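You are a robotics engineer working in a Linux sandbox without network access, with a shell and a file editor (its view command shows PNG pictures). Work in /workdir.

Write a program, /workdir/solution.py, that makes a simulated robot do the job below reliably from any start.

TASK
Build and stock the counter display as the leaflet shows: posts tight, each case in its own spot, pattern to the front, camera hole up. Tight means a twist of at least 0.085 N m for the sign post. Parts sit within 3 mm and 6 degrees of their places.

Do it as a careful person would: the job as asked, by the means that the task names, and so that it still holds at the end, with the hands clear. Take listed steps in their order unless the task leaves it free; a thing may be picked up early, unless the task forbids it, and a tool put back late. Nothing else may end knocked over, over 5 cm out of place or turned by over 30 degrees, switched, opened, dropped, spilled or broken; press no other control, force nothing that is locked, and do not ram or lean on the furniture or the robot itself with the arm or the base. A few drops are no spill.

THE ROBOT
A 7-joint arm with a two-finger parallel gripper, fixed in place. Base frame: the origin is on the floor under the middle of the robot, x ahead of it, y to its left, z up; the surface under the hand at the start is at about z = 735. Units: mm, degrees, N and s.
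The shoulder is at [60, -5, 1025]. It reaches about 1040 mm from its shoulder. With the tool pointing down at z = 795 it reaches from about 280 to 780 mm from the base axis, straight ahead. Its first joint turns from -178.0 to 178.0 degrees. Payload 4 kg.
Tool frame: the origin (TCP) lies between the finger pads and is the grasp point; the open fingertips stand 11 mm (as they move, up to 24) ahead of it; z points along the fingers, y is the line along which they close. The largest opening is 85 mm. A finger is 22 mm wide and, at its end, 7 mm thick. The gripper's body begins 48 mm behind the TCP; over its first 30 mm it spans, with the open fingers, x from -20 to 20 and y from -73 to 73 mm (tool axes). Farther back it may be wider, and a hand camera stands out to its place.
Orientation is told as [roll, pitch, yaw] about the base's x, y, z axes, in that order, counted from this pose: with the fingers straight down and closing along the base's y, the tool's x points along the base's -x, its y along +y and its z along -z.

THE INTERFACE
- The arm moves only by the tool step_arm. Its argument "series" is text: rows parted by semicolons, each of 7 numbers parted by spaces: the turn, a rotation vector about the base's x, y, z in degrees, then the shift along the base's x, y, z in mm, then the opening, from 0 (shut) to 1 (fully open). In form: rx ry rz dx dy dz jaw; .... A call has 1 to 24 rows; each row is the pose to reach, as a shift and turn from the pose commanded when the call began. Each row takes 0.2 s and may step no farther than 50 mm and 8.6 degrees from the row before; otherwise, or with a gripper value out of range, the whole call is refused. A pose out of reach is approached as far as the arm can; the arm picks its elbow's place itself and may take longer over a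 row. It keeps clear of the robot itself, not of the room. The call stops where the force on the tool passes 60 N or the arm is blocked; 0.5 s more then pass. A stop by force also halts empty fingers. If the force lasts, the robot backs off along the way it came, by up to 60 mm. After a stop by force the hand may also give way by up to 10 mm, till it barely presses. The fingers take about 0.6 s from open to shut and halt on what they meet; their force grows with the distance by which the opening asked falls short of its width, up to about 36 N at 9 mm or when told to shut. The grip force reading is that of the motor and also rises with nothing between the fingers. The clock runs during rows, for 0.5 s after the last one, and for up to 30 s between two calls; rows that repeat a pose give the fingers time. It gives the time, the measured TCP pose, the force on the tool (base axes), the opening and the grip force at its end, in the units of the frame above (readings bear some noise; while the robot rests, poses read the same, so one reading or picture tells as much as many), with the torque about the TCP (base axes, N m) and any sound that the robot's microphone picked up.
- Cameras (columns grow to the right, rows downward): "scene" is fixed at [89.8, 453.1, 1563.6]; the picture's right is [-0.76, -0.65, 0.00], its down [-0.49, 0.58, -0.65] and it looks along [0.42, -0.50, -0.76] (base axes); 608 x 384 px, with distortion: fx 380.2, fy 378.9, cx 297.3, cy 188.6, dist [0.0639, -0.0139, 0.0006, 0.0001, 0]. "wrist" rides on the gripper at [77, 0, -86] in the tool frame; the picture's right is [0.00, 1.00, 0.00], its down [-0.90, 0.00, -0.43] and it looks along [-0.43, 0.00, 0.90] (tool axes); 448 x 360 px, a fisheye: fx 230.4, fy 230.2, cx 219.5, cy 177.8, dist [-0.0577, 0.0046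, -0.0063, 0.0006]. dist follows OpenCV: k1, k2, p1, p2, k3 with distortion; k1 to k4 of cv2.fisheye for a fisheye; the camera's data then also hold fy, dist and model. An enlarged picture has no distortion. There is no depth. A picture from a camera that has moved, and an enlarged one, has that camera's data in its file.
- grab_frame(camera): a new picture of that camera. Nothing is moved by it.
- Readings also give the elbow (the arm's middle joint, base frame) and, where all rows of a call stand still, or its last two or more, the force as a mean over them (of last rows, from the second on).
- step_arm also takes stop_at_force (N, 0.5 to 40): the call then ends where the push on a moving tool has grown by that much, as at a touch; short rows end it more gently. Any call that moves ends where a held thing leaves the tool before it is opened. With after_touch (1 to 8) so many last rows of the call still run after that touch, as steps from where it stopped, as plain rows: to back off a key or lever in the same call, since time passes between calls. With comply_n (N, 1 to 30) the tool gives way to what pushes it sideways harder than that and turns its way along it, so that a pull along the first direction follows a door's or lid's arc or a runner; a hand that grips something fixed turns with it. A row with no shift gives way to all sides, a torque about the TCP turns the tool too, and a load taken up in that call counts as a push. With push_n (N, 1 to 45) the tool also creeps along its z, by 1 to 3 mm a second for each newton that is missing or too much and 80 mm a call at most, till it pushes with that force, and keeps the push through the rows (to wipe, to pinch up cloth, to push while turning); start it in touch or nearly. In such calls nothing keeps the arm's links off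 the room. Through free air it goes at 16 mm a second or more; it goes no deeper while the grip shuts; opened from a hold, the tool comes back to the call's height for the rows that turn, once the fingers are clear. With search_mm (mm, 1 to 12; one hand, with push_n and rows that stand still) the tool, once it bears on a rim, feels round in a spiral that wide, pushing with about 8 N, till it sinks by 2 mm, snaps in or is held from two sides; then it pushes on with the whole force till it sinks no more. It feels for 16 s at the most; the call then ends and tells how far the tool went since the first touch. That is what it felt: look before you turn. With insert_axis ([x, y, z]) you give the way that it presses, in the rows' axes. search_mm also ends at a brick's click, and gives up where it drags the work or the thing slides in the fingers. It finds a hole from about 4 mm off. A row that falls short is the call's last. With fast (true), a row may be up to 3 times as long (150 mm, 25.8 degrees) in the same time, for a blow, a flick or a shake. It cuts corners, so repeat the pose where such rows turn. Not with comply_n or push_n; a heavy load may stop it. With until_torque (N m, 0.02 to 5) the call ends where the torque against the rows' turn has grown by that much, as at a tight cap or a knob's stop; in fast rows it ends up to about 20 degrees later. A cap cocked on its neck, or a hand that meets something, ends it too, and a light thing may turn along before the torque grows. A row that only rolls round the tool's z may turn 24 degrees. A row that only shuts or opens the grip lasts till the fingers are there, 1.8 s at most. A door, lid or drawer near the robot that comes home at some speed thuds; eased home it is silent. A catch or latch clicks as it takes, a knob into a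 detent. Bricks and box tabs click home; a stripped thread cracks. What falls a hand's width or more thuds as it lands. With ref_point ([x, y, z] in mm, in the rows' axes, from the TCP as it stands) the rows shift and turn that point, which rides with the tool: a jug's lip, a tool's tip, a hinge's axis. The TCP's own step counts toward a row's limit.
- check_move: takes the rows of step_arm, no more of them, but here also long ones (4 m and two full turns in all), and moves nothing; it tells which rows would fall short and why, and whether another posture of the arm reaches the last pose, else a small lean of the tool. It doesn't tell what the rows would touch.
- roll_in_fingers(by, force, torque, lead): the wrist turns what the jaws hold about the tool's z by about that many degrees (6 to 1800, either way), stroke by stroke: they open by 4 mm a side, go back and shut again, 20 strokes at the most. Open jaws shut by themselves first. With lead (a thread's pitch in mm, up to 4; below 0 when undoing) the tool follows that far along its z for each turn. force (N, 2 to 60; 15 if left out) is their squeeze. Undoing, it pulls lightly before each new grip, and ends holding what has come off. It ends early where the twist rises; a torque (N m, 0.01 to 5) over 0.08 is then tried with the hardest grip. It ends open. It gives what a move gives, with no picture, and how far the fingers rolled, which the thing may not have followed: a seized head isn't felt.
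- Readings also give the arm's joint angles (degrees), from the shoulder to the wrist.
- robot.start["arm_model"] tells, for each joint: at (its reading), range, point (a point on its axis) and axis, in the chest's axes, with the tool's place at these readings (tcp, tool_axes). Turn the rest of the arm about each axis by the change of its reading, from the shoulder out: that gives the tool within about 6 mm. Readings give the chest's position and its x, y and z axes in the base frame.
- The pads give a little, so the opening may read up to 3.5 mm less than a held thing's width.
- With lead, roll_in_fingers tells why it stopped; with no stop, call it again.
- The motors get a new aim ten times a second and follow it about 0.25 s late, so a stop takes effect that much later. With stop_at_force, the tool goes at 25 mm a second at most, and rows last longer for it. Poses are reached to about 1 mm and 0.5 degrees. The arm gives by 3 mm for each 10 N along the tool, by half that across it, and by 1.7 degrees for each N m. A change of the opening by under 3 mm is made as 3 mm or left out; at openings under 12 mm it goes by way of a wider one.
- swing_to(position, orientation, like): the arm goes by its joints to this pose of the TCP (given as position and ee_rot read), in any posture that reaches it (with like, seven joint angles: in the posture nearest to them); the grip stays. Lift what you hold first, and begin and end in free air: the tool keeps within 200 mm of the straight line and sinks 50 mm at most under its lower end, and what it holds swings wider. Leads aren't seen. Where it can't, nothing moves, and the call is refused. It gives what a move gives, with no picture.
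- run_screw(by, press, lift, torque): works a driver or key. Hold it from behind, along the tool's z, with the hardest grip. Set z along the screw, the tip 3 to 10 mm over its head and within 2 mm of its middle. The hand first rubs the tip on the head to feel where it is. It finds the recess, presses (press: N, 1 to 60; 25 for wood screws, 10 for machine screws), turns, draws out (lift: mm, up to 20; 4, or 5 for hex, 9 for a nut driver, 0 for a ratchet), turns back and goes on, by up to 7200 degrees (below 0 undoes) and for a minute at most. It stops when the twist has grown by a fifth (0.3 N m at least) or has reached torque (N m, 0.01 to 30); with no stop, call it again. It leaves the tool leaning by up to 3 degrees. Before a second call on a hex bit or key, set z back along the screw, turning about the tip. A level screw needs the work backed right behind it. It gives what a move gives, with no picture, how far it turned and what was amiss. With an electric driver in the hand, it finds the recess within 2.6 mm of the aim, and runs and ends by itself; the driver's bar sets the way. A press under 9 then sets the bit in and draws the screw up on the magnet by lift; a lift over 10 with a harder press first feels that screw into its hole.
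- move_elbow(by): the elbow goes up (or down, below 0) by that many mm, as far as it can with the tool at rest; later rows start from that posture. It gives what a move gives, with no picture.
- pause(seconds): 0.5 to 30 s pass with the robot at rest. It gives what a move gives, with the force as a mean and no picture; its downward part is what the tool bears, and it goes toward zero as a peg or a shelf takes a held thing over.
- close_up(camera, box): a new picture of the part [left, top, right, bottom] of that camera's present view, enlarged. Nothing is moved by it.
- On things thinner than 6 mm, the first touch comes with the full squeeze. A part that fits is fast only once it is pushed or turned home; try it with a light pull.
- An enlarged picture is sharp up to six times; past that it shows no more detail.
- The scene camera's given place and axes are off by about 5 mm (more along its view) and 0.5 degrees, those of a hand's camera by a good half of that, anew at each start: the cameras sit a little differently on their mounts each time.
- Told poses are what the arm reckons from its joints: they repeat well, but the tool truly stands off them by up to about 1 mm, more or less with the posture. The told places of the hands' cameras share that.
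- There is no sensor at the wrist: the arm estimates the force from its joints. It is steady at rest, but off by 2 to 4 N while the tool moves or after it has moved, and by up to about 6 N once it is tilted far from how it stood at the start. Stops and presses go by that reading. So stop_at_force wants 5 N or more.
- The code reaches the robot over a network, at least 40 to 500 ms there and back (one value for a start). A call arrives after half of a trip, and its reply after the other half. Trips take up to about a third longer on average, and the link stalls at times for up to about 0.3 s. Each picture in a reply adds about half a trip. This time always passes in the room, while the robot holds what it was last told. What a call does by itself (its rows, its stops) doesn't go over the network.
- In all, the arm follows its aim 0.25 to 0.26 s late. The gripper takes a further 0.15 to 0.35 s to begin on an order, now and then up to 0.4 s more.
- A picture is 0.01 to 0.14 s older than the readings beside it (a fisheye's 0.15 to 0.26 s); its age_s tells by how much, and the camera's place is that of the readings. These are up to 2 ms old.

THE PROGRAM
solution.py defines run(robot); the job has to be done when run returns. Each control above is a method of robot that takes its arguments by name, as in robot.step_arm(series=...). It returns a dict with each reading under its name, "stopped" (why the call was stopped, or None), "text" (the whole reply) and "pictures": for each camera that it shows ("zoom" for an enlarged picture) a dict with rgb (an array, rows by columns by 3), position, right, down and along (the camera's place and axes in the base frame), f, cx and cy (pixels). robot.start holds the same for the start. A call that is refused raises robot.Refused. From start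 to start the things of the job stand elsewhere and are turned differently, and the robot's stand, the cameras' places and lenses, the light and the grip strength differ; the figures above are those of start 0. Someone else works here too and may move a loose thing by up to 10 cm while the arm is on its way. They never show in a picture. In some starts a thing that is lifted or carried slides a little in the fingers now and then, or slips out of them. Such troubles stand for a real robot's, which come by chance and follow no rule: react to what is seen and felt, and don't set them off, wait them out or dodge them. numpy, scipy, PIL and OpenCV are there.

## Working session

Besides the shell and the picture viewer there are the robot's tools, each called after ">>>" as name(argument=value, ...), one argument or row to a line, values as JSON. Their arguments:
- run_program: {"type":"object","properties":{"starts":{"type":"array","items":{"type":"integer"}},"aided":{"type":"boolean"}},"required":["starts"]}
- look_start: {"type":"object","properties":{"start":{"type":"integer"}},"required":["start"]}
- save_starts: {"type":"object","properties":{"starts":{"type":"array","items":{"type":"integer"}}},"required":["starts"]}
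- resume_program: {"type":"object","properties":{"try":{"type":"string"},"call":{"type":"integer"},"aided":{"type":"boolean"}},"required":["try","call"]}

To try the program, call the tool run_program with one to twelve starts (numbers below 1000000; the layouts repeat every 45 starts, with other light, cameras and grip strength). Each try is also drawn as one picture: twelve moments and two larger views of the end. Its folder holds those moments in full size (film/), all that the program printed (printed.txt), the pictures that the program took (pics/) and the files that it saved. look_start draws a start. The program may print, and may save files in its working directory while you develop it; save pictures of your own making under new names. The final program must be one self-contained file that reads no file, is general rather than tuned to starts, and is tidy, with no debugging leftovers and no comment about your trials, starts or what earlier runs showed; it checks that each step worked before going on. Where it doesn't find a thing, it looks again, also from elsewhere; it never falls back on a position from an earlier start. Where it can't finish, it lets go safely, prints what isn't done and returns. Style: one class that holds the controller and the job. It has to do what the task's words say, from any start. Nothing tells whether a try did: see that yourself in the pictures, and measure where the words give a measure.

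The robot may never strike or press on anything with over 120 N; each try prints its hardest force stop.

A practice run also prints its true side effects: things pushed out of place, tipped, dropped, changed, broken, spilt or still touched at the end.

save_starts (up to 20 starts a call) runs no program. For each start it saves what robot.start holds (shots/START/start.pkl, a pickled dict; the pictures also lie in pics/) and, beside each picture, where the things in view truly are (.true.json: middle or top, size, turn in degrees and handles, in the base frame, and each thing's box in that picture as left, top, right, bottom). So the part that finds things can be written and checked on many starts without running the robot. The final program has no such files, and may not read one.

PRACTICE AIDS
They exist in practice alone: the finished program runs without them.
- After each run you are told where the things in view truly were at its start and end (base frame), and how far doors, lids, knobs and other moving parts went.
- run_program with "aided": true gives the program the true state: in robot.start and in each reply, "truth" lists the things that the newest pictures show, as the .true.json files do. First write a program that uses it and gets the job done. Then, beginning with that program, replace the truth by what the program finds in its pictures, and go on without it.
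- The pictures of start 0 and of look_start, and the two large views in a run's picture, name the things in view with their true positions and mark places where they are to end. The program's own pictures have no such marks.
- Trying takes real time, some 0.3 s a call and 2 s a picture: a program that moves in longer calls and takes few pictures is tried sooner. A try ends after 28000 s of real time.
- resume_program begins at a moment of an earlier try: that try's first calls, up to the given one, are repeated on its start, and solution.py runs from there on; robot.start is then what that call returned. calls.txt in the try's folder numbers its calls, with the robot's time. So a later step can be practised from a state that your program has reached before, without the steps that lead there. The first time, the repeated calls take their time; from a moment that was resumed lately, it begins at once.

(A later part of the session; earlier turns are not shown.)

```bash
cd /workdir/dev/src; cat f_1find.py
```

```text
    # ------------------------------------------------------------ finding things

    @staticmethod
    def new_part(kind, colour, place, carrier=None):
        return SimpleNamespace(kind=kind, colour=colour, shape=SHAPES[kind], pose=place, carrier=carrier,
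                               share=0.0, lost=False, parked=0)

    def new_stand(self, kind, place, contents):
        """The tray or the rack, and after it the parts that stand in it."""
        stand = self.new_part(kind, 'wood', place)
        return [stand] + [self.new_part(name, colour, place @ spot_, stand) for name, colour, spot_ in contents]

    def lay_level(self, stand):
        """Lays the tray, the rack or the plinth flat on the mat."""
        height = self.deck + (self.plinth.shape.corners - stand.shape.corners)[0, 2]
        self.shift(stand, levelled(stand.pose, height) @ inv(stand.pose))

    def forget(self, part):
        self.parts = [other for other in self.parts if other is not part]

    def loose(self, kind):
        """The parts of a kind that stand upright by themselves."""
        return [part for part in self.parts if part.kind == kind and part.carrier is None and part.pose[2, 2] > 0.995
                and part is not self.held and not part.lost]

    def surest(self, view, options, spread=(3, 3, 3, 0.7, 0.7, 2.5)):
        """Of several guesses, each a list of parts, the one that fits the view best, moved to fit."""
        for members in options:
            change, share = self.fit([view], members, spread)
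            for part in members:
                part.pose, part.share = change @ part.pose, share
        best = max(options, key=lambda members: members[0].share, default=None)
        return best if best and best[0].share >= SURE_FIT else None

    def find_plinth(self, view, middle, reach):
        guesses = spot(view, SHAPES['plinth'].face, 'wood', self.deck, middle, reach, 3)
        best = self.surest(view, [[self.new_part('plinth', 'wood', guess @ pose(turn=turn * UP))]
                                  for guess in guesses for turn in (0, 180)])
        return best and best[0]

    def find_tray(self, view, middle, reach):
        guesses = spot(view, SHAPES['tray'].face, 'wood', self.deck - 2, middle, reach, 2)
        best = self.surest(view, [self.new_stand('tray', guess @ pose(turn=turn * UP), TRAY)
                                  for guess in guesses if norm((guess - self.plinth.pose)[:2, 3]) > 170
                                  for turn in (0, 90, 180, 270)])
        if best:
            self.tray = best[0]
            self.parts += best
            self.lay_level(self.tray)
            leaflet_stand = box((-170, 0, 0), (230, 40, 305))[None]
            self.keep_out += list(moved(self.tray.pose @ pose((0, 150, -22), (-25, 0, 0)), leaflet_stand))

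    def find_rack(self, view, middle, reach):
        """Finds the rack by one of its cases, trying that case in each slot."""
        for colour in ('teal', 'green', 'blue', 'yellow', 'orange'):
            for guess in spot(view, SHAPES['case'].face, colour, MAT + 6, middle, reach, 1):
                if guess[:3, 1] @ self.plinth.pose[:3, 1] < 0:
                    guess = guess @ pose(turn=180 * UP)
                options = [self.new_stand('rack', guess @ pose((0, 5 - y, 15)), RACK) for y in RACK_ROWS]
                self.surest(view, options, (5, 5, 3, 0.4, 0.4, 2.5))
                for members in sorted(options, key=lambda members: -members[0].share):
                    if members[0].share >= SURE_FIT and self.name_cases(view, members[1:]):
                        self.rack = members[0]
                        self.parts += members
                        return self.lay_level(self.rack)

    @staticmethod
    def name_cases(view, cases):
        """Names the cases by the colours of their tops. Tells whether each colour was there."""
        top = np.array(list(product(np.linspace(-30, 30, 13), (-3, 0, 3), [148])))
        colours = sample(view.image, np.array([project(view, apply(case.pose, top)) for case in cases]))
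        votes = np.array([tinted(colours, name).mean(1) for name in CASE_COLOURS])
        names, columns = linear_sum_assignment(-votes)
        for name, column in zip(CASE_COLOURS, columns):
            cases[column].colour = name
        return votes[names, columns].min() > 0.3

    @staticmethod
    def settle(part):
        """Stands a loose part level on the mat or the bench, if it is nearly so. A lying post gets its x up."""
        if part.kind == 'post' and abs(part.pose[2, 2]) < 0.9:
            part.pose = part.pose @ pose(turn=np.degrees(np.arctan2(part.pose[2, 1], part.pose[2, 0])) * UP)
        height = part.pose[2, 3]
        level = MAT if height > (MAT + BENCH) / 2 else BENCH
        if part.kind in LOOSE and angle(part.pose[:3, 2], UP) < 1.5 and abs(height - level) < 3:
            part.pose = levelled(part.pose, np.clip(height, level - 1.8, level + 1.2), part.shape.face[2])

    def find_loose(self, view, middle, reach, kinds=LOOSE):
        """Follows the loose parts round a place, forgets those that are gone and takes note of new ones."""
        for kind in kinds:
            for part in self.loose(kind):
                if norm(part.pose[:2, 3] - middle[:2]) < reach:
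                    shown = len(self.outline(view, [part], np.eye(4))[0])
                    if shown > 60 and not self.measure(part, [view], SPREADS[kind], least=SURE_FIT):
                        self.forget(part)
                    self.settle(part)
        for kind in kinds:
            colour, count = LOOSE[kind]
            missing = count - sum(part.kind == kind for part in self.parts)
            guesses = spot(view, SHAPES[kind].face, colour, MAT, middle, reach, count + 3) if missing > 0 else []
            fresh = [[self.new_part(kind, colour, guess)] for guess in guesses]
            self.surest(view, fresh, SPREADS[kind] + np.array((1, 1, 0, 0, 0, 1)))
            for part, in sorted(fresh, key=lambda members: -members[0].share):
                free = clearance(part.pose[None], part.shape.boxes, self.obstacles(self.held)[1:])[0] > -4
                if part.share >= SURE_FIT and free and missing > 0:
                    self.settle(part)
                    self.parts.append(part)
                    missing -= 1

    def calibrate(self):
        """Finds how the camera truly sits on the hand, from views of the plinth all round."""
        self.parts, sights = [self.plinth], []
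        self.travel(pose((self.plinth.pose - self.tool)[:3, 3] * (1, 1, 0)) @ self.tool)
        for height, roll, lean in ((270, 0, 0), (180, -95, 0), (180, 95, 0), (230, 0, 24), (230, 0, -20)):
            bearing = self.bearing(self.plinth.pose[:3, 3])
            tool = tool_pose((*(self.plinth.pose[:3, 3] + height * UP), *pose(turn=bearing * UP)[:2, 0] * lean,
                              bearing + 180 + roll))
            self.travel(tool)
            view = self.close_view(apply(self.plinth.pose, self.plinth.shape.corners))
            change, share = self.fit([view], [self.plinth], (5, 5, 5, 1.5, 1.5, 1.5))
            if share < SURE_FIT:
                return False
            points = self.outline(view, [self.plinth], change)[0][::6]
            sights.append((view, apply(inv(change @ self.plinth.pose), points), project(view, points)))

        def misses(x):
            for view, _, _ in sights:
                view.camera = view.told @ pose(x[:3], x[3:6])
            place = self.plinth.pose @ pose(x[6:9], x[9:])
            return np.concatenate([(project(view, apply(place, points)) - pixels).ravel()
                                   for view, points, pixels in sights] + [x / (5, 5, 5, .5, .5, .5, 9, 9, 9, 2, 2, 2)])

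        best = least_squares(misses, np.zeros(12))
        self.mount_error = pose(best.x[:3], best.x[3:6])
        place = self.plinth.pose @ pose(best.x[6:9], best.x[9:])
        self.deck = place[2, 3]
        self.plinth.pose = levelled(place, self.deck)
        return np.sqrt(np.mean(best.fun ** 2)) < 1.0

    def start_up(self):
        """Finds the plinth, looking round the bench if need be, and calibrates the camera on it."""
        self.raise_elbow(anyway=True)
        for bearing in (15, 50, -20, 85, -55, 15):
            place = apply(pose(self.shoulder, bearing * UP), (420, 0, SURVEY_LEVEL + 20 - self.shoulder[2]))
            with suppress(RuntimeError):
                self.rise_to(SURVEY_LEVEL)
                self.travel(tool_pose((*place, 0, 0, bearing + 180)))
                self.cast *= colour_cast(self.wide_view().image)
                self.plinth = self.find_plinth(self.wide_view(), place, 450)
                if self.plinth and self.calibrate():
                    for slot in (step.on[0] for step in self.steps if step.kind == 'card'):
                        slot.part = self.new_part('slot', None, self.plinth.pose @ slot.seat, self.plinth)
                        self.parts.append(slot.part)
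                    return
        raise RuntimeError('the plinth was not found')

    def find_again(self, stand):
        """Looks from well above for the plinth, the tray or the rack, which someone may have moved."""
        used = []
        for _ in range(3):
            used.append(self.vantage(stand.pose[:3, 3], 420, used, SURVEY_LEVEL - 30, stand))
            self.travel(used[-1])
            view, known = self.wide_view(), stand.pose
            for reaches in ([3], [20, 6, 3], [60, 20, 6, 3]):
                for reach in reaches:
                    change, share = self.fit([view], self.family(stand), (reach, reach, 0.1, 0.01, 0.01, reach / 5))
                    self.shift(stand, change)
                if share >= GOOD_FIT and self.measure(stand, [view], STAND_SPREAD, least=FAIR_FIT):
                    return
                self.shift(stand, known @ inv(stand.pose))
        raise RuntimeError(f'the {stand.kind} was not found')

    def homes(self, part):
        """The places for a kind of part in the tray or the rack, each with its stand."""
        return [(stand.pose @ place, stand) for stand, contents in ((self.tray, TRAY), (self.rack, RACK))
                for kind, _, place in contents if kind == part.kind and stand is not None]

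    def fallen_poses(self, part, views, middle, reach):
        """Guesses at a lost part: where it was, in a seat or a slot, or lying any way up on the mat or a stand."""
        guesses = [part.pose] + [self.plinth.pose @ step.seat for step in self.steps if step.kind == part.kind]
        guesses += [place for place, _ in self.homes(part)]
        for top, view, (level, tilt) in product(AXES, views, ((MAT, 0), (self.deck, 0), (self.deck + 18, 11))):
            rest = resting(part.shape, top)
            face = apply(rest, part.shape.corners).max(0)
            if part.kind == 'post':
                face, rest = (SHOULDER / 2, 7, 6 if top[0] == 1 else STEADY), pose((SHOULDER / 2, 0, 6), (0, -90, 0))
            for guess in spot(view, face, part.colour, level, middle, reach, 4) if face[2] < STEADY else ():
                guesses += [guess @ pose(turn=turn * UP) @ pose(turn=(0, tilt, 0)) @ rest for turn in (0, 180)]
        centre = part.shape.corners.mean(0)
        known = [apply(other.pose, centre) for other in self.parts if other.kind == part.kind and other is not part]
        return [guess for guess in guesses if norm((apply(guess, centre) - middle)[:2]) < reach + 60
                and all(norm((apply(guess, centre) - place)[:2]) > 12 for place in known)]

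    def find_lost(self, part):
        """Looks for a lost part from two sides, first round where it was and then patch by patch."""
        last = np.r_[apply(part.pose, part.shape.corners.mean(0))[:2], self.deck]
        size = norm(np.ptp(part.shape.corners, axis=0))
        level, used = self.deck + 40 + min(size, 260), []
        looks = [(last, 240 + size / 2), (last, 440)] + [(patch, 420) for patch in apply(self.plinth.pose, PATCHES)]
        for middle, distance in looks:
            views = []
            for _ in range(2):
                with suppress(RuntimeError):
                    used.append(self.vantage(middle, distance, used[-3:], level, part))
                    self.travel(used[-1])
                    views.append(self.close_view(middle + ring(0.55 * distance, 0), 0))
            found = self.refit(part, views, self.fallen_poses(part, views, middle, distance / 2), FALLEN_ROUNDS)
            if found and (part.kind != 'post' or part.pose[2, 2] > 0.9 or self.find_ends(part)):
                part.carrier, part.lost, part.parked = None, False, 0
                for place, stand in self.homes(part):
                    if norm(apply(part.pose - place, part.shape.corners), axis=1).max() < 9:
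                        part.pose, part.carrier = place, stand
                return self.settle(part)
        raise RuntimeError('the part was not found')

    def find_ends(self, post):
        """Measures a lying post by close-ups of its ends, as its bright sides tell little. Tells if it is there."""
        used, views = [], []
        for _ in range(2):
            used.append(self.vantage(apply(post.pose, SHOULDER / 2 * UP), 240, used, subject=post))
            self.travel(used[-1])
            views += [self.close_view(apply(post.pose, ring(35, end))) for end in (10, SHOULDER + 10)]
        guesses = end_for_end(post.shape, [post.pose @ pose(along * UP) for along in both_ways(14, 28)])
        return self.refit(post, views, guesses, FALLEN_ROUNDS[1:])

    def refit(self, part, views, guesses, rounds):
        """Gives a part the pose that explains the most edges, if that fits well. Long parts seldom turn over."""
        size, middle = np.ptp(part.shape.corners, axis=0), pose(part.shape.corners.mean(0))
        spread = np.r_[np.maximum((size + size.max()) / 45, 4),
                       np.minimum(900 / np.hypot(np.roll(size, 1), np.roll(size, 2)), 12)]
        obstacles, known, results = self.obstacles(part, self.held)[1:], part.pose, []
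        has_front = len(HANDLING[part.kind].turns) == 1
        for scale, by_chance, kept in rounds:
            results = []
            for part.pose in guesses:
                change, share = self.fit(views, [part], scale * spread, about=part.pose @ middle)
                place = change @ part.pose
                sunk = clearance(place[None], part.shape.boxes, obstacles)[0] < (-4 if part.kind in (*LOOSE, 'post') else -19)
                share -= 0.5 * (sunk or apply(place, part.shape.edges[:, 0])[:, 2].min() < BENCH - 4)
                length = sum(self.outline(view, [part], change)[2].sum() for view in views)
                likely = 1 + size.max() / 3000 * place[2, 2] + 0.1 * place[:3, 0] @ known[:3, 0] * has_front
                results.append(((share - by_chance) * length * likely, share, place))
            results = sorted(results, key=lambda result: -result[0])[:kept]
            guesses = end_for_end(part.shape, [place for _, _, place in results])
        found = bool(results) and results[0][1] >= FAIR_FIT
        part.pose = results[0][2] if found else known
        return found

    def complete(self):
        counts = [sum(part.kind == kind for part in self.parts) >= count for kind, (_, count) in LOOSE.items()]
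        return all(counts) and self.tray is not None and self.rack is not None

    def survey(self, enough):
        """Looks over the bench, patch by patch and then from other sides, until enough is known."""
        used = {}
        for patch in PATCHES * 3:
            if enough():
                return True
            middle = apply(self.plinth.pose, patch)
            with suppress(RuntimeError):
                tool = self.vantage(middle, 400, used.setdefault(patch, []), SURVEY_LEVEL - 30)
                used[patch].append(tool)
                if self.tray is None:
                    self.rise_to(SURVEY_LEVEL - 10)
                self.travel(tool)
                if self.tray is None or self.rack is None:
                    view = self.wide_view()
                    if self.tray is None:
                        self.find_tray(view, middle, 260)
                    if self.rack is None:
                        self.find_rack(view, middle, 260)
                self.find_loose(self.close_view(middle + ring(200, 0), 0), middle, 220)
        return enough()
```

```bash
cd /workdir/dev/src; cat f_2plan.py f_4job.py main_final.py
```

```text
    # ------------------------------------------------------------ choosing grips

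    def seat(self, step):
        """Where a step's part belongs, following the play of the parts that carry it."""
        seat = self.plinth.pose @ step.seat
        if not step.on:
            return seat
        ends = np.outer(SIDES, (SHAPES[step.kind].face[0], 0, 0))
        carriers = step.on[0], step.on[-1]
        ends = np.array([apply(inv(seat) @ on.part.pose @ inv(on.seat) @ step.seat, end)
                         for on, end in zip(carriers, ends)])
        return seat @ pose(ends.mean(0) * (1, 1, 0), np.degrees((ends[1] - ends[0])[1] / norm(ends[1] - ends[0])) * UP)

    def difficulty(self, tools, width, *but):
        """The cost of working at each tool pose and of rising from it: near things and near the arm's limits."""
        tools = np.concatenate([raised(tools, by) for by in (0, 14, 32, 48)])
        obstacles = self.obstacles(*but, pins=True)[1:]
        gaps = clearance(tools, hand_boxes(width + LET_GO), obstacles, 12.0).reshape(4, -1).min(0)
        strain = self.posture(tools)[1].reshape(4, -1)[:3].max(0)
        beyond = (strain > 1) | (angle(tools[:len(gaps), :3, 2], -UP) > 57)
        return 0.25 * (12 - gaps) ** 2 + 60 * np.maximum(1 - gaps, 0) + 20 * strain ** 2 + 500 * beyond

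    def best_placing(self, step, part, hold, width):
        """The cost of the best way to set a part down, and the part's poses in the seat as it enters and ends."""
        rule = HANDLING[step.kind]
        turn, cant, short = np.array(list(product(rule.turns, rule.cants, rule.shorts))).T
        tipped = pose(turn=np.outer(cant, unit(np.cross(hold[:3, 1], UP))))
        lift = short + width / 2 * np.abs(np.sin(np.radians(cant)))
        aside = tipped[:, :3, 2] * (1, 1, 0) * (rule.entry - lift[:, None]) / 2
        round_ = pose(turn=np.outer(turn, UP))
        corner = pose((np.sign(hold[0, 3]) * (part.shape.face[0] - CORNER), 0, CORNER))
        tipped = tipped @ corner @ pose(turn=(0, np.sign(hold[0, 3]) * rule.dip, 0)) @ inv(corner)
        enter = round_ @ pose((0, rule.bias, rule.entry)) @ tipped
        end = round_ @ pose(np.outer(lift, UP) - aside) @ tipped
        tools = self.seat(step) @ end @ hold
        costs = self.difficulty(tools, width, part) + 0.8 * np.abs(cant) + 0.6 * short
        if step.kind == 'post':
            costs += 0.1 * np.abs(self.posture(tools)[0][:, 6] - 40)
        best = costs.argmin()
        return costs[best], SimpleNamespace(enter=enter[best], end=end[best], round=round_[best])

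    def best_parking(self, part, top, hold, width):
        """The cost of the best way to lay a part aside with one of its axes up, and the tool pose for it.

        A post is laid along the plinth, where the hand has room to lean either way.
        """
        spots = product(*PARKING, [MAT - self.deck]) if part.kind != 'post' else [(0, 0, 0)]
        spots = np.array([(*spot_, yaw) for spot_ in spots for yaw in range(0, 360, 30 if spot_[2] else 180)])
        places = self.plinth.pose @ pose(spots[:, :3], spots[:, 3:] * UP) @ resting(part.shape, top)
        costs = self.difficulty(places @ hold, width, part) + 1e3 * (lowest(places @ hold, hand_boxes(width)) < MAT)
        costs += 10 * (25 - clearance(raised(places, 25 * (part.kind == 'post')), part.shape.boxes, self.obstacles(part)[1:]))
        costs += 0.05 * norm((places - self.plinth.pose)[:, :2, 3], axis=1)
        next_grips = []
        for axis, turn in product(next_tops(part.shape, top), (0, 180)):
            across, ahead = np.cross(top, axis), -unit(top + axis)
            again = pose(part.shape.corners.mean(0) + top * (abs(top) @ part.shape.corners[-1]) - 10 * ahead)
            again[:3, :3] = np.c_[np.cross(across, ahead), across, ahead]
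            next_grips.append(self.difficulty(places @ again @ pose(turn=turn * UP), 30, part))
        costs += np.min(next_grips, 0) / 2 if next_grips else 0
        return costs.min(), places[costs.argmin()] @ hold

    def reaching(self, part, holds, width):
        """The tool poses for some holds, raised to clear what the part lies on, and their costs."""
        tools, hand = part.pose @ holds, np.concatenate([hand_boxes(width), hand_boxes(width + 13)])
        lifts = np.maximum(lowest(part.pose, part.shape.boxes) + 1.7 - lowest(tools, hand), 0)
        tools = pose(np.outer(lifts, UP)) @ tools
        lever = norm((tools @ (0, 0, fingertip(width), 1))[:, :2] - apply(part.pose, part.shape.corners.mean(0))[:2], axis=1)
        costs = self.difficulty(tools, width + 4, part) + lifts + 0.08 * lever + (lever / 20) ** 2
        costs += 1e3 * ((lifts > 9) | (clearance(tools, hand_boxes(width)[12:], moved(part.pose, part.shape.boxes)) < 2))
        for miss in self.misses:
            costs += 40 * (norm((tools - miss)[:, :3] * (30, 30, 30, 1), axis=(1, 2)) < 10)
        return tools, costs + 0.004 * np.abs(self.posture(tools)[0][:, 6] - self.reading['joint angles'][6])

    def direct_grips(self, step, part):
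        """Ways to take a part straight to its seat, each with a function that tells the cost of the rest."""
        rule, face = HANDLING[part.kind], part.shape.face
        cants = np.array(rule.pick_cants, float)
        for yaw, offset, lean, less in product(rule.yaws, rule.offsets, rule.leans, rule.shallower):
            length, width = 2 * np.array(face[:2] if yaw % 180 == 0 else face[1::-1])
            height = face[2] - rule.depth + less + 11 * abs(np.sin(np.radians(lean)))
            grasp = pose(height * UP, yaw * UP) @ DOWN @ pose((offset, 0, 0))
            wrist = pose(turn=(0, lean, 0)) @ pose(-fingertip(width) * UP)
            tools, costs = self.reaching(part, grasp @ pose(turn=np.outer(cants, AXES[0])) @ wrist, width)
            costs += 2.5 * np.abs(cants) - 0.04 * offset + 0.2 * abs(lean) + max(2 * less, -0.05 * less)
            costs += 2 * max(offset - length / 2, 0)
            hold = inv(part.pose) @ tools[0]
            yield SimpleNamespace(cost=costs.min(), tool=tools[costs.argmin()], hold=hold, width=width, slack=3.0,
                                  rest=partial(self.best_placing, step, part, hold, width), parks=False)

    def parking_grips(self, part):
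        """Ways to move a part to a free spot, as much nearer to upright as one grip allows."""
        points, up = part.shape.edges[:, 0], part.pose[2, :3]
        middle, size = (points.min(0) + points.max(0)) / 2, np.ptp(points, axis=0)
        for across in (axis for axis in AXES if abs(axis) @ size < WIDEST and abs(axis @ up) < 0.7):
            width, down = abs(across) @ size, -unit(up - across * (across @ up))
            grasp = pose(middle)
            grasp[:3, :3] = np.c_[np.cross(across, down), across, down]
            length, _, height = size @ np.abs(grasp[:3, :3]) / 2
            offset, depth, lean, cant = np.array(list(product(
                both_ways(0.35 * length, 0.7 * length), (min(2 * height - 8, 26), min(height, 13)),
                both_ways(15, 30, 45), both_ways(10, 20, 30)))).T
            holds = grasp @ pose(np.c_[offset, 0 * offset, depth - height], np.outer(lean, AXES[1]))
            wrist = pose(-fingertip(width) * UP)
            tools, costs = self.reaching(part, holds @ pose(turn=np.outer(cant, AXES[0])) @ wrist, width)
            costs += HARD + 0.1 * np.abs(lean) + 1.5 * np.abs(cant) + (26 - depth)
            costs += 1e3 * (width * np.abs(np.sin(np.radians(cant))) > height + 0.1)
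            best_cants = costs.reshape(-1, 7).argmin(1) + np.arange(0, len(costs), 7)
            for k, top in product(best_cants, AXES):
                hold = inv(part.pose) @ tools[k] @ inv(wrist) @ pose(turn=(-cant[k], 0, 0)) @ wrist
                hold = pose(across * (across @ (middle - hold[:3, 3]))) @ hold
                if hold[:3, 2] @ top < -0.55 and across @ top == 0 and abs(top) @ size < STEADY and costs[k] < 3 * HARD:
                    cost = costs[k] + (60 + 40 * part.parked) * turns_left(part.shape, top)
                    yield SimpleNamespace(cost=cost, tool=tools[k], hold=hold, width=width, slack=3 + abs(cant[k]) / 3,
                                          rest=partial(self.best_parking, part, top, hold, width), parks=True)

    def best_grip(self, step, part):
        """The cheapest way to take a part: its cost, the tool pose, the hold and the width between the pads."""
        best = SimpleNamespace(cost=np.inf)
        upright = part.pose[2, 2] > 0.9
        may_park = (part.kind in LOOSE or part.kind == 'post' and not upright) and part.parked < (1 if upright else 4)
        for plans in (self.direct_grips(step, part), self.parking_grips(part) if may_park else ()):
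            for plan in sorted(plans, key=lambda plan: plan.cost) if best.cost > HARD else ():
                if plan.cost < best.cost:
                    cost, plan.end = plan.rest()
                    plan.cost += cost
                    best = plan if plan.cost < best.cost else best
        return best

    def drag_ways(self, part, top):
        """The free ways by which a part can slide, forward and square to the plinth and then sideways. Best first."""
        obstacles, lifted = self.obstacles(part, pins=True)[1:], raised(part.pose, 4)
        overlap = min(clearance(lifted[None], part.shape.boxes, obstacles)[0], 0)
        on_deck = lowest(part.pose, part.shape.boxes) > self.deck - 6
        askew = (turn_of(inv(self.plinth.pose) @ top)[2] + 45) % 90 - 45
        ways = []
        for turn, sideways, forward in product((0, -askew), SIDES, SIDES):
            shifts = np.array(list(product(forward * np.arange(0, 80, 3), sideways * np.arange(0, 300, 7.5))))
            shifts = pose(shifts @ self.plinth.pose[:3, 1::-1].T) @ top @ pose(turn=turn * UP) @ inv(top)
            gaps = clearance(shifts @ lifted, part.shape.boxes, obstacles, 3.0).reshape(-1, 40)
            gaps[:, 0] = np.minimum.accumulate(gaps[:, 0] - overlap)
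            gaps = np.minimum.accumulate(gaps, 1).ravel()
            places = (inv(self.plinth.pose) @ shifts @ top)[:, :2, 3]
            stays = (np.abs(places) < np.subtract(self.plinth.shape.face[:2], 8)).all(1) | (not on_deck)
            lengths = norm((shifts @ top - top)[:, :3, 3], axis=1)
            ways += [(lengths[k] - 10 * gaps[k], np.array([np.eye(4), shifts[k - k % 40], shifts[k]]))
                     for k in np.flatnonzero((gaps > -1.5) & stays & (lengths > 8))]
        return [way for _, way in sorted(ways, key=lambda way: way[0])]

    def best_drag(self, part):
        """The tool poses that drag a part, by two fingertips on its top, to where it can be gripped."""
        size, corners = np.ptp(part.shape.corners, axis=0), apply(part.pose, part.shape.corners)
        across, along = sorted(np.argsort(np.abs(part.pose[2, :3]))[:2], key=lambda axis: size[axis])
        top = pose((*corners.mean(0)[:2], corners[:, 2].max()), np.degrees(np.arctan2(*part.pose[1::-1, along])) * UP)
        width, ends = size[across], both_ways(0.35 * size[along])
        grips = np.array([top @ pose((end, 0, -13), (0, lean, 0)) @ pose(fingertip(width) * UP, yaw * UP) @ DOWN
                          for end, lean, yaw in product(ends, both_ways(15, 30), (0, 180))])
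        touches = np.array([top @ pose((0, -edge * np.sign(lean), 0), (lean, 0, 0))
                            @ pose((0, 11 * np.sign(lean), fingertip(DRAG_OPENING)), yaw * UP) @ DOWN
                            for lean in both_ways(10, 20, 30, 40, 50) for edge in (0, width / 2 - 5) for yaw in (90, 270)])
        hand, obstacles = hand_boxes(DRAG_OPENING), self.obstacles(part, pins=True)

        def tolls(tools):
            tools = np.concatenate([raised(tools, 5) @ pose(-back * UP) for back in (0, 20, 40)])
            gaps, strain = clearance(tools, hand, obstacles, 10.0), self.posture(tools)[1]
            return np.where((gaps > 2) & (strain < 1), 10 - gaps + 5 * strain, np.inf).reshape(3, -1).max(0)

        def has_room(shift):
            return self.difficulty(shift @ grips, width + 4, part).min() < 25

        touches = touches[np.isfinite(tolls(touches))]
        for way in self.drag_ways(part, top) if len(touches) and not has_room(np.eye(4)) else ():
            if has_room(way[-1]):
                shifts = np.concatenate([np.linspace(a, b, 8) for a, b in zip(way, way[1:])])
                costs = np.max([tolls(shift @ touches) for shift in shifts], 0) + 0.05 * angle(touches[:, :3, 2], -UP)
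                if np.isfinite(costs.min()):
                    return way @ touches[costs.argmin()]
        raise RuntimeError('the part cannot be gripped where it lies')
    # ------------------------------------------------------------ the whole job

    def install(self, step):
        """Does one step of the leaflet, or what is left of it."""
        if step.part is None or step.part.carrier is not self.plinth:
            if self.held is None:
                self.fetch(step)
            self.set_down(step)
        if step.kind == 'post':
            self.screw(step)
        if step.kind == 'case':
            self.straighten(step)
        step.done = True

    def recover(self, trouble):
        """Gets the hand free after something has gone wrong, and finds the stand that may have been moved."""
        if self.held is None:
            self.set_jaws(self.reading['grip_width'] + LET_GO)
            self.withdraw()
        else:
            self.move(raised(self.tool, 15), 3.0)
        self.raise_elbow(anyway='falls short' in trouble)
        for stand in (self.plinth, self.tray, self.rack):
            if stand is not None and (stand.kind in trouble or stand is self.plinth and 'tight' in trouble):
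                self.find_again(stand)

    def attempt(self, step, action, stake=1):
        """Runs an action for a step, at the cost of some of the step's tries if it goes wrong."""
        try:
            action(step)
        except RuntimeError as trouble:
            print(f'{step.kind}: {trouble}')
            step.tries -= stake
            with suppress(RuntimeError):
                self.recover(str(trouble))

    def track_down(self, step):
        """Finds a step's lost part. If it is not in its seat, it may have upset others as it fell."""
        self.find_lost(step.part)
        if not self.sits(step):
            step.done, self.upset = False, True

    def check(self, step):
        top = apply(step.part.pose, step.part.shape.face[2] * UP)
        self.travel(self.vantage(top, 200, subject=step.part))
        self.inspect(step)
        if step.kind == 'case':
            self.straighten(step)

    def review(self):
        """Looks again at each part on the display, but for those that are vouched for by a part which they carry."""
        self.upset, self.reviewed = False, True
        for step in reversed(self.steps):
            if step.done and not any(on is step for other in self.steps if other.done for on in other.on):
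                self.attempt(step, self.check)

    def put_back(self):
        """Lets go of a part that cannot be fitted, where it was taken from."""
        with suppress(RuntimeError):
            self.park()
        if self.held is not None:
            with suppress(RuntimeError):
                self.sink(raised(self.tool, -400), 20.0, 6)
                self.let_go()
                self.withdraw()

    def work(self):
        """Does the steps in their order. Lost parts are tracked down first, and the display is reviewed last."""
        while True:
            open_steps = [step for step in self.steps if step.tries > 0]
            lost = [step for step in open_steps if step.part is not None and step.part.lost]
            ready = [step for step in open_steps if not step.done and all(on.done and not on.part.lost for on in step.on)]
            if lost:
                self.attempt(lost[0], self.track_down, 3)
            elif self.held is not None and (self.parking or not ready or ready[0].part is not self.held):
                self.put_back()
                if self.held is not None:
                    return
            elif ready and not self.upset:
                self.attempt(ready[0], self.install)
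                self.reviewed = False
            elif self.upset or not self.reviewed:
                self.review()
            else:
                return

    def build(self):
        """Does the whole job, takes the hand away and tells what is not done."""
        try:
            self.start_up()
            self.survey(self.complete)
            self.work()
        except RuntimeError as trouble:
            print(trouble)
        with suppress(RuntimeError):
            self.withdraw()
        undone = [f'step {number} ({step.kind})' for number, step in enumerate(self.steps, 1)
                  if not step.done or step.part.lost]
        print('Not done: ' + ', '.join(undone) if undone else 'The display is built and stocked.')


def run(robot):
    DisplayBuilder(robot).build()
```

```bash
cd /workdir/dev/src; cat f_3act.py
```

```text
    # ------------------------------------------------------------ taking and setting down

    def candidates(self, step):
        """The known parts that would do for a step."""
        taken = [other.part for other in self.steps if other is not step]
        return [part for part in self.parts if part.kind == step.kind and part.colour == step.colour
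                and not any(part is other for other in taken)]

    def choose(self, step):
        """The part that a step has begun with, or else the easiest to take. It is searched for if none is known."""
        if not self.survey(lambda: bool(self.candidates(step))):
            step.part = self.new_part(step.kind, step.colour, self.seat(step))
            step.part.lost = True
            self.parts.append(step.part)
            raise RuntimeError('the part was not found')
        parts = [part for part in self.candidates(step) if part is step.part] or self.candidates(step)
        return min(parts, key=lambda part: self.best_grip(step, part).cost
                   + 0.01 * norm((part.pose - self.seat(step))[:2, 3]))

    def close_up_of(self, part):
        return self.close_view(apply(part.pose, part.shape.corners), 16)

    def look_round(self, part):
        """Brings a part's stand and the loose parts near it up to date. Tells whether the part is still known."""
        view = self.wide_view()
        if part.carrier is not None:
            self.look_at_stand(part.carrier, [view])
        self.find_loose(view, part.pose[:3, 3], 160)
        return any(part is other for other in self.parts)

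    def clear_above(self, tool, least=0.0):
        """The pose raised by at least so much, and farther if the wide open hand needs it."""
        tools = pose(np.outer(np.arange(least, 330, 10), UP)) @ tool
        return tools[np.argmax(clearance(tools, hand_boxes(FULL_OPENING), self.obstacles()) > 8)]

    def perch(self, tool):
        """The nearest pose that leaves the open hand clear and is well within the arm's reach."""
        tools = np.array([self.clear_above(other) for other in self.outward(tool, both_ways(15, 30, 45, 60))])
        return tools[np.argmin(np.maximum(self.posture(tools)[1], 0.8))]

    def fetch(self, step):
        """Takes the part for a step and lifts it clear. A loose part is measured from two sides first."""
        replanned = False
        for _ in range(8):
            part = self.choose(step)
            plan, views = self.best_grip(step, part), []
            if plan.cost > 3 * HARD:
                step.part, part.lost = part, True
                self.drag(part)
                continue
            above = self.perch(plan.tool @ pose(-(HANDLING[part.kind].depth + 55) * UP))
            if part.carrier is None:
                sides = np.array([self.perch(pose(above[:3, 1] * 60 * side) @ above) for side in SIDES])
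                self.travel(sides[np.argmin(sides[:, 2, 3] + 100 * self.posture(sides)[1])])
                views.append(self.close_up_of(part))
            self.travel(above)
            count = len(self.parts)
            if not self.look_round(part):
                if part is step.part and len(self.parts) < count:
                    self.parts.append(part)
                    part.lost = True
                    raise RuntimeError('the part is not where it was left')
                continue
            step.part = part
            views.insert(0, self.close_up_of(part))
            if part.pose[2, 2] < 0.9 and part.kind != 'post' and not replanned:
                self.refit(part, views, end_for_end(part.shape, [part.pose]), FALLEN_ROUNDS[1:])
            least = FAIR_FIT - 0.03 * (TRIES - step.tries) if part.carrier is None else GOOD_FIT
            if not self.measure(part, views, SPREADS[part.kind], least=least):
                part.lost = True
                raise RuntimeError('the part was not seen from close by')
            self.settle(part)
            expected, plan = plan.tool, self.best_grip(step, part)
            replanned = norm((expected - plan.tool)[:3, 3]) > 30 or norm(turn_of(plan.tool @ inv(expected))) > 20
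            if not replanned and plan.cost < 3 * HARD:
                self.take(part, plan)
                if not plan.parks:
                    return
                self.park()
        raise RuntimeError('the part could not be taken')

    def drag(self, part):
        """Drags a part out of a tight place, and finds it again."""
        way = self.best_drag(part)
        self.set_jaws(DRAG_OPENING)
        self.travel(raised(way[0], 5) @ pose(-40 * UP))
        self.move(raised(way[0], 5), 5.0)
        self.sink(raised(way[0], -6), 1.0, 5)
        pressed = self.tool @ inv(way[0])
        for corner in way[1:]:
            if self.slide(raised(corner, pressed[2, 3] - 2.5), 4.0, stop_at_force=14):
                break
        part.pose, part.lost = pose((self.tool - way[0])[:3, 3] * (1, 1, 0)) @ part.pose, True
        self.move(raised(self.tool, 7), 3.0)
        self.move(self.tool @ pose(-40 * UP), 5.0)
        self.find_lost(part)

    def take(self, part, plan):
        rule = HANDLING[part.kind]
        self.misses.append(plan.tool)
        self.set_jaws(plan.width + 13)
        side = max(AXES @ part.pose[:3, :3].T, key=lambda normal: normal @ plan.tool[:3, 1])
        above = pose(unit(UP - side * side[2]) * (rule.depth + 6)) @ plan.tool
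        self.move(raised(above, max(8.0, (self.tool - above)[2, 3] - 30)))
        self.trim(above)
        if self.sink(plan.tool, 3.0, 8) > 1.5:
            raise RuntimeError('the fingers met something')
        self.set_jaws(plan.width - rule.squeeze)
        if not plan.width - 4.5 < self.reading['grip_width'] < plan.width + plan.slack:
            raise RuntimeError('the fingers did not close on the part')
        self.held, self.width, part.carrier = part, max(plan.width, self.reading['grip_width']), None
        self.spare_place = plan.end @ inv(plan.hold) if plan.parks else part.pose
        self.parking, self.misses = plan.parks, []
        miss = inv(self.tool) @ part.pose @ plan.hold
        self.grip = pose(miss[:3, 3] * (1, 0, 1), turn_of(miss) * (0, 1, 0)) @ inv(plan.hold)
        self.move(raised(self.tool, 26 + rule.sag), 3.0)

    def park(self):
        """Sets the held part down away from its seat, by touch."""
        part, place = self.held, self.spare_place
        waiting = raised(place, 26 + HANDLING[part.kind].sag)
        for nudge in NUDGES:
            self.travel(waiting @ inv(self.grip))
            part.pose = self.tool @ self.grip
            with suppress(RuntimeError):
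                self.find_grip([self.close_up_of(part)])
            if self.astray(waiting) > 12:
                continue
            tool = pose((*nudge, 0)) @ place @ inv(self.grip)
            self.trim(raised(tool, 22))
            if self.sink(raised(tool, -14), 1.5, 6) < (20 if part.kind in ('case', 'card', 'sign') else 28):
                self.let_go()
                part.pose, part.parked = place, part.parked + 1
                return self.withdraw()
        raise RuntimeError('the part could not be set down')

    def find_grip(self, views):
        """Finds how the part sits in the fingers. The farther it seems to have slid, the better it has to fit."""
        part, rule = self.held, HANDLING[self.held.kind]
        known, pads = part.pose, self.tool @ pose((fingertip(self.width) - rule.depth / 2) * UP)
        tries = [(0, 0, (1, 0.3, 3, rule.wobble, 0.1, rule.wobble))]
        lever, down = apply(inv(pads) @ known, part.shape.corners.mean(0)), -pads[2, :3]
        hanging = np.degrees(np.arctan2(down[0], down[2]) - np.arctan2(lever[0], lever[2]))
        tries += [(drop, swing, (rule.sway, 0.3, 3.5, max(rule.wobble, 1), 1.7, rule.wobble)) for drop, swing in SLIDES
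                  if drop < rule.depth and min(hanging, -7) - 4 < swing < max(hanging, 7) + 4]
        best, best_share, bar = known, 0.0, 0.0
        for number, (drop, swing, spread) in enumerate(tries):
            part.pose = raised(pads @ pose(turn=(0, swing, 0)) @ inv(pads) @ known, -drop)
            change, share = self.fit(views, [part], spread, pads)
            slid = inv(pads) @ change @ part.pose @ inv(known) @ pads
            merit = share - 0.06 * (number > 0) - 0.005 * (norm(slid[:3, 3]) + norm(turn_of(slid)))
            if merit > bar:
                best, best_share, bar = change @ part.pose, share, merit
            if bar > 0.72:
                break
        if best_share < 0.5:
            raise RuntimeError('the part was not seen in the hand')
        part.pose, self.grip = best, inv(self.tool) @ best

    def look_at_hand(self, step, earlier=()):
        """Measures how the part sits in the fingers and, in the same pictures, the display. Gives the close-ups.

        Earlier close-ups have the part in the same place before another background, and so tell the two apart.
        """
        part, rule = self.held, HANDLING[self.held.kind]
        part.pose = self.tool @ self.grip
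        corners = apply(part.pose, part.shape.corners)
        views = [self.close_view(np.vstack([corners, apply(self.seat(step), ring(35, 0))]))]
        if rule.aside:
            feet = corners[part.shape.corners[:, 2] < 1]
            views.append(self.close_view(feet[np.argsort(apply(inv(self.tool), feet)[:, 0])[-2:]]))
        for view in earlier:
            carried = self.tool @ inv(view.tool)
            view.tool, view.camera, view.hand = self.tool, carried @ view.camera, moved(carried, view.hand)
        self.find_grip([*views, *earlier])
        self.look_at_stand(self.plinth, [self.wide_view(), views[0]])
        for on in step.on:
            seen = on.kind == 'post' or self.measure(on.part, views, (0.5, 0.5, 0.01, 0.01, 0.01, 0.5), search=False)
            if on.kind == 'holder' and not seen and not self.measure(on.part, views, SEATED):
                on.part.lost = True
                raise RuntimeError('the holder was not seen')
        return views

    def look_at_stand(self, stand, views):
        self.lay_level(stand)
        if not self.measure(stand, views, STAND_SPREAD):
            raise RuntimeError(f'the {stand.kind} was not seen')

    def look_at_posts(self, posts):
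        """Measures the tip of the post under the camera, which is far nearer to the hand than the plinth is."""
        tips = [apply(post.pose, ring(8, SHOULDER + 10)) for post in posts]
        view = self.close_view(max(tips, key=lambda tip: apply(inv(self.tool), tip)[0, 0]))
        change, share = self.fit([view], posts, (1.5, 1.5, 0.3, 0.01, 0.01, 0.01))
        for post in posts if share >= GOOD_FIT else ():
            self.shift(post, change)

    def astray(self, place):
        """How far any corner of the held part is from where it would be at a place."""
        return np.abs(apply(self.held.pose - place, self.held.shape.corners)).max()

    def line_up(self, step):
        """Brings the held part to a little above its seat and measures it. Gives the placing and the close-ups."""
        rule, views = HANDLING[step.kind], []
        for _ in range(4):
            cost, placing = self.best_placing(step, self.held, inv(self.grip), self.width)
            if cost > 3 * HARD:
                self.parking = True
                raise RuntimeError('the part cannot be fitted as it is held')
            waiting = pose((0, -rule.aside, 12 + rule.sag)) @ placing.enter
            self.travel(self.seat(step) @ waiting @ inv(self.grip))
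            views = self.look_at_hand(step)
            if self.astray(self.seat(step) @ waiting) < 7:
                if step.kind == 'sign':
                    self.look_at_posts([on.part for on in step.on])
                return placing, views
        raise RuntimeError('the part would not line up')

    def insert(self, goal, depth):
        """Lowers the held part so deep into its seat, and tells if it went in. A case that jams is eased round."""
        left, play = self.sink(goal, 1.2, 6), min(0.6 * depth, HANDLING[self.held.kind].play)
        if self.held.kind == 'case' and play <= left < depth - 1:
            felt = self.send(np.zeros((2, 3)), np.zeros((2, 3)), push_n=6, search_mm=3, insert_axis=[0, 0, -1])
            left = (self.tool - goal)[2, 3] if not felt or 'sank' in felt else left
        return left < play and (self.held.kind != 'card' or self.holds_still())

    def holds_still(self):
        """Looks whether the held part sits in the fingers as it did, as a light grip gives way where it catches."""
        known = self.held.pose = self.tool @ self.grip
        self.find_grip([self.close_up_of(self.held)])
        return self.astray(known) < 4

    def set_down(self, step):
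        """Lowers the held part into its seat, a little to one side or another if it catches, and lets go."""
        for nudge in NUDGES:
            placing, views = self.line_up(step)
            enter, end = pose((*nudge, 2.5)) @ placing.enter, pose((*nudge, 0)) @ placing.end
            self.move(raised(self.seat(step) @ enter @ inv(self.grip), 1.5))
            self.look_at_hand(step, views)
            if self.astray(self.seat(step) @ enter) > 7:
                continue
            self.trim(self.seat(step) @ enter @ inv(self.grip))
            if self.insert(self.seat(step) @ end @ inv(self.grip), (placing.enter - placing.end)[2, 3]):
                break
            self.move(raised(self.seat(step) @ enter @ inv(self.grip), 2), 2.0)
        else:
            raise RuntimeError('the part did not go in')
        self.let_go()
        step.part.pose, step.part.lost, step.turned = self.seat(step), True, 0.0
        step.part.carrier = self.plinth
        if step.kind != 'post':
            self.withdraw()
            self.inspect(step)

    def screw(self, step):
        """Lines the hand up with a post that stands on its stud, and turns the post until it is tight."""
        step.part.lost = True
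        middle = apply(step.part.pose, (SHOULDER - HANDLING['post'].depth + 4 + fingertip(14)) * UP)
        tool = tool_pose((*middle, 0, 0, self.here()[5]))
        if norm(self.tool[:3, 3] - middle) > 8:
            self.travel(raised(tool, 70))
            self.set_jaws(30)
        self.trim(tool)
        for _ in range(6):
            stop = self.command('roll_in_fingers', by=720, force=60, torque=TIGHT, lead=PITCH)
            step.turned += abs(self.reading['fingers rolled'])
            if stop and 'torque asked' not in stop:
                break
            if stop and (step.turned > 1000 or abs(self.reading['fingers rolled']) < 15):
                self.opening = self.reading['grip_width']
                self.withdraw()
                return self.inspect(step)
        raise RuntimeError('the post did not get tight')

    def let_go(self):
        self.held.pose = self.tool @ self.grip
        self.held = None
        self.set_jaws(self.width + LET_GO)

    def withdraw(self):
        """Rises until the hand is free, and opens it wide."""
        self.move(raised(self.tool, 22), 3.0)
        self.move(self.clear_above(self.tool, 25))
        self.set_jaws(FULL_OPENING)

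    def sits(self, step):
        """Whether the foot of a step's part is in its seat, whichever way round it fits."""
        part, seat = step.part, self.seat(step)
        feet = part.shape.corners[part.shape.corners[:, 2] < 1]
        for turn in HANDLING[step.kind].turns:
            turned = part.pose @ pose(turn=turn * UP)
            off = np.abs(apply(inv(seat) @ turned, feet) - feet)
            if off.max() < 7.0 and (off[:, 2].max() < 3.8 or step.kind == 'post'):
                part.pose, part.carrier = turned if off.max() < 3.8 and step.kind != 'post' else seat, self.plinth
                return True
        return False

    def inspect(self, step):
        """Looks whether a step's part sits in its seat: from where the hand is, and if in doubt from other sides."""
        part, used, views = step.part, [], []
        tipping = SPREADS[part.kind][3] if part.kind in ('case', 'card') else 0.0
        spreads = np.add(SEATED, (0, 0, 0, tipping, 0, 0)), np.maximum(SPREADS[part.kind], (2, 2, 5, 0, 0, 0))
        least = SURE_FIT if part.kind == 'card' else GOOD_FIT
        part.lost = True
        self.look_at_stand(self.plinth, [self.wide_view()])
        for repeat in range(3):
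            if repeat:
                part.pose = self.seat(step)
                self.travel(self.vantage(apply(part.pose, part.shape.face[2] * UP), 220, used, subject=part))
            used.append(self.tool)
            views = [self.close_up_of(part), *views[:1]]
            if self.measure(part, views, *spreads, least=least) and self.sits(step):
                part.lost = False
                return
        raise RuntimeError('the part does not sit right')

    def straighten(self, step):
        """A case tips forward in its holder. Rocking it back sets its foot to the front wall, and it stays upright."""
        case, seat = step.part, self.seat(step)
        if apply(inv(self.plinth.pose @ step.seat) @ case.pose, case.shape.face[2] / 2 * UP)[1] > -2.2:
            return
        opening, height = 36.0, case.shape.face[2] - 10
        tools = np.array([[seat @ pose((0, face - 11, height + fingertip(opening)), yaw * UP) @ DOWN
                           for yaw in (90, 270)] for face in (-23, 8)])
        costs = sum(self.difficulty(pair, opening, case) for pair in tools)
        costs += 0.01 * np.abs(self.posture(tools[0])[0][:, 6] - self.reading['joint angles'][6])
        free, pushed = tools[:, costs.argmin()]
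        self.set_jaws(opening)
        self.travel(raised(free, 25))
        self.trim(free)
        self.move(pushed, 2.5)
        self.move(free, 2.0)
        case.pose = seat @ pose((0, -0.8, 0), (1, 0, 0))
        self.withdraw()
        self.inspect(step)
```

```bash
cd /workdir; for r in runs/04[0-9]_* runs/05[0-9]_*; do if [ -f $r/printed.txt ]; then n=$(grep -c "slipped out" $r/printed.txt); s=$(grep -h "slipped out" $r/printed.txt | grep -v "^ *[0-9]" | sed 's/: the part slipped out//' | tr '\n' ' ' | cut -c1-100); d=$(grep -h "not done" $r/printed.txt | tail -1| cut -c1-60); echo "$(basename $r) [$s] $d"; fi; done | tail -90
```

```text
040_start46 [] not done: [16] calls 1109
040_start47 [] not done: [] calls 845
040_start53 [] not done: [13] calls 1081
040_start55 [] not done: [] calls 872
040_start59 [] not done: [9, 15, 16] calls 1390
040_start61 [] not done: [0, 1, 2, 3, 4, 5, 6, 7, 8, 9, 10, 11, 12, 13, 14,
040_start63 [] not done: [2, 3, 4, 5, 6, 7, 12, 13, 14, 16, 17, 19] calls 1
040_start64 [] not done: [16, 17] calls 1037
041_start53 [] 
042_start53 [] 
043_start53 [] 
044_start53 [] 
045_start45 [] not done: [] calls 827
045_start46 [] not done: [2, 4, 5, 6, 7, 12, 13, 14] calls 645
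045_start48 [] not done: [] calls 811
045_start53 [] not done: [] calls 981
045_start59 [] not done: [] calls 785
045_start61 [] not done: [] calls 791
045_start63 [] not done: [] calls 887
045_start64 [] not done: [] calls 773
046_start46 [] not done: [8, 10, 15, 17] calls 1290
046_start49 [] not done: [2, 3, 4, 5, 6, 7, 12, 13, 14, 15, 17] calls 948
046_start50 [] not done: [] calls 876
046_start51 [] not done: [] calls 809
046_start52 [] not done: [] calls 807
046_start53 [] not done: [] calls 816
046_start54 [] not done: [] calls 849
046_start56 [] not done: [19] calls 1009
047_start46 [] not done: [8] calls 900
048_start46 [] not done: [8] calls 586
049_start46 [] not done: [] calls 895
049_start49 [] not done: [] calls 868
049_start56 [] not done: [] calls 946
049_start57 [] not done: [] calls 839
049_start58 [] not done: [] calls 804
049_start60 [] not done: [] calls 1111
049_start62 [] not done: [] calls 776
049_start90 [] not done: [] calls 832
050_start60 [] not done: [] calls 1093
051_start100 [] not done: [] calls 818
051_start91 [] not done: [] calls 822
051_start92 [] not done: [] calls 856
051_start93 [] not done: [] calls 816
051_start94 [] not done: [] calls 881
051_start95 [] not done: [] calls 924
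051_start96 [] not done: [15] calls 1051
051_start97 [] not done: [11, 17, 19] calls 965
051_start98 [] not done: [] calls 798
051_start99 [] not done: [] calls 844
```

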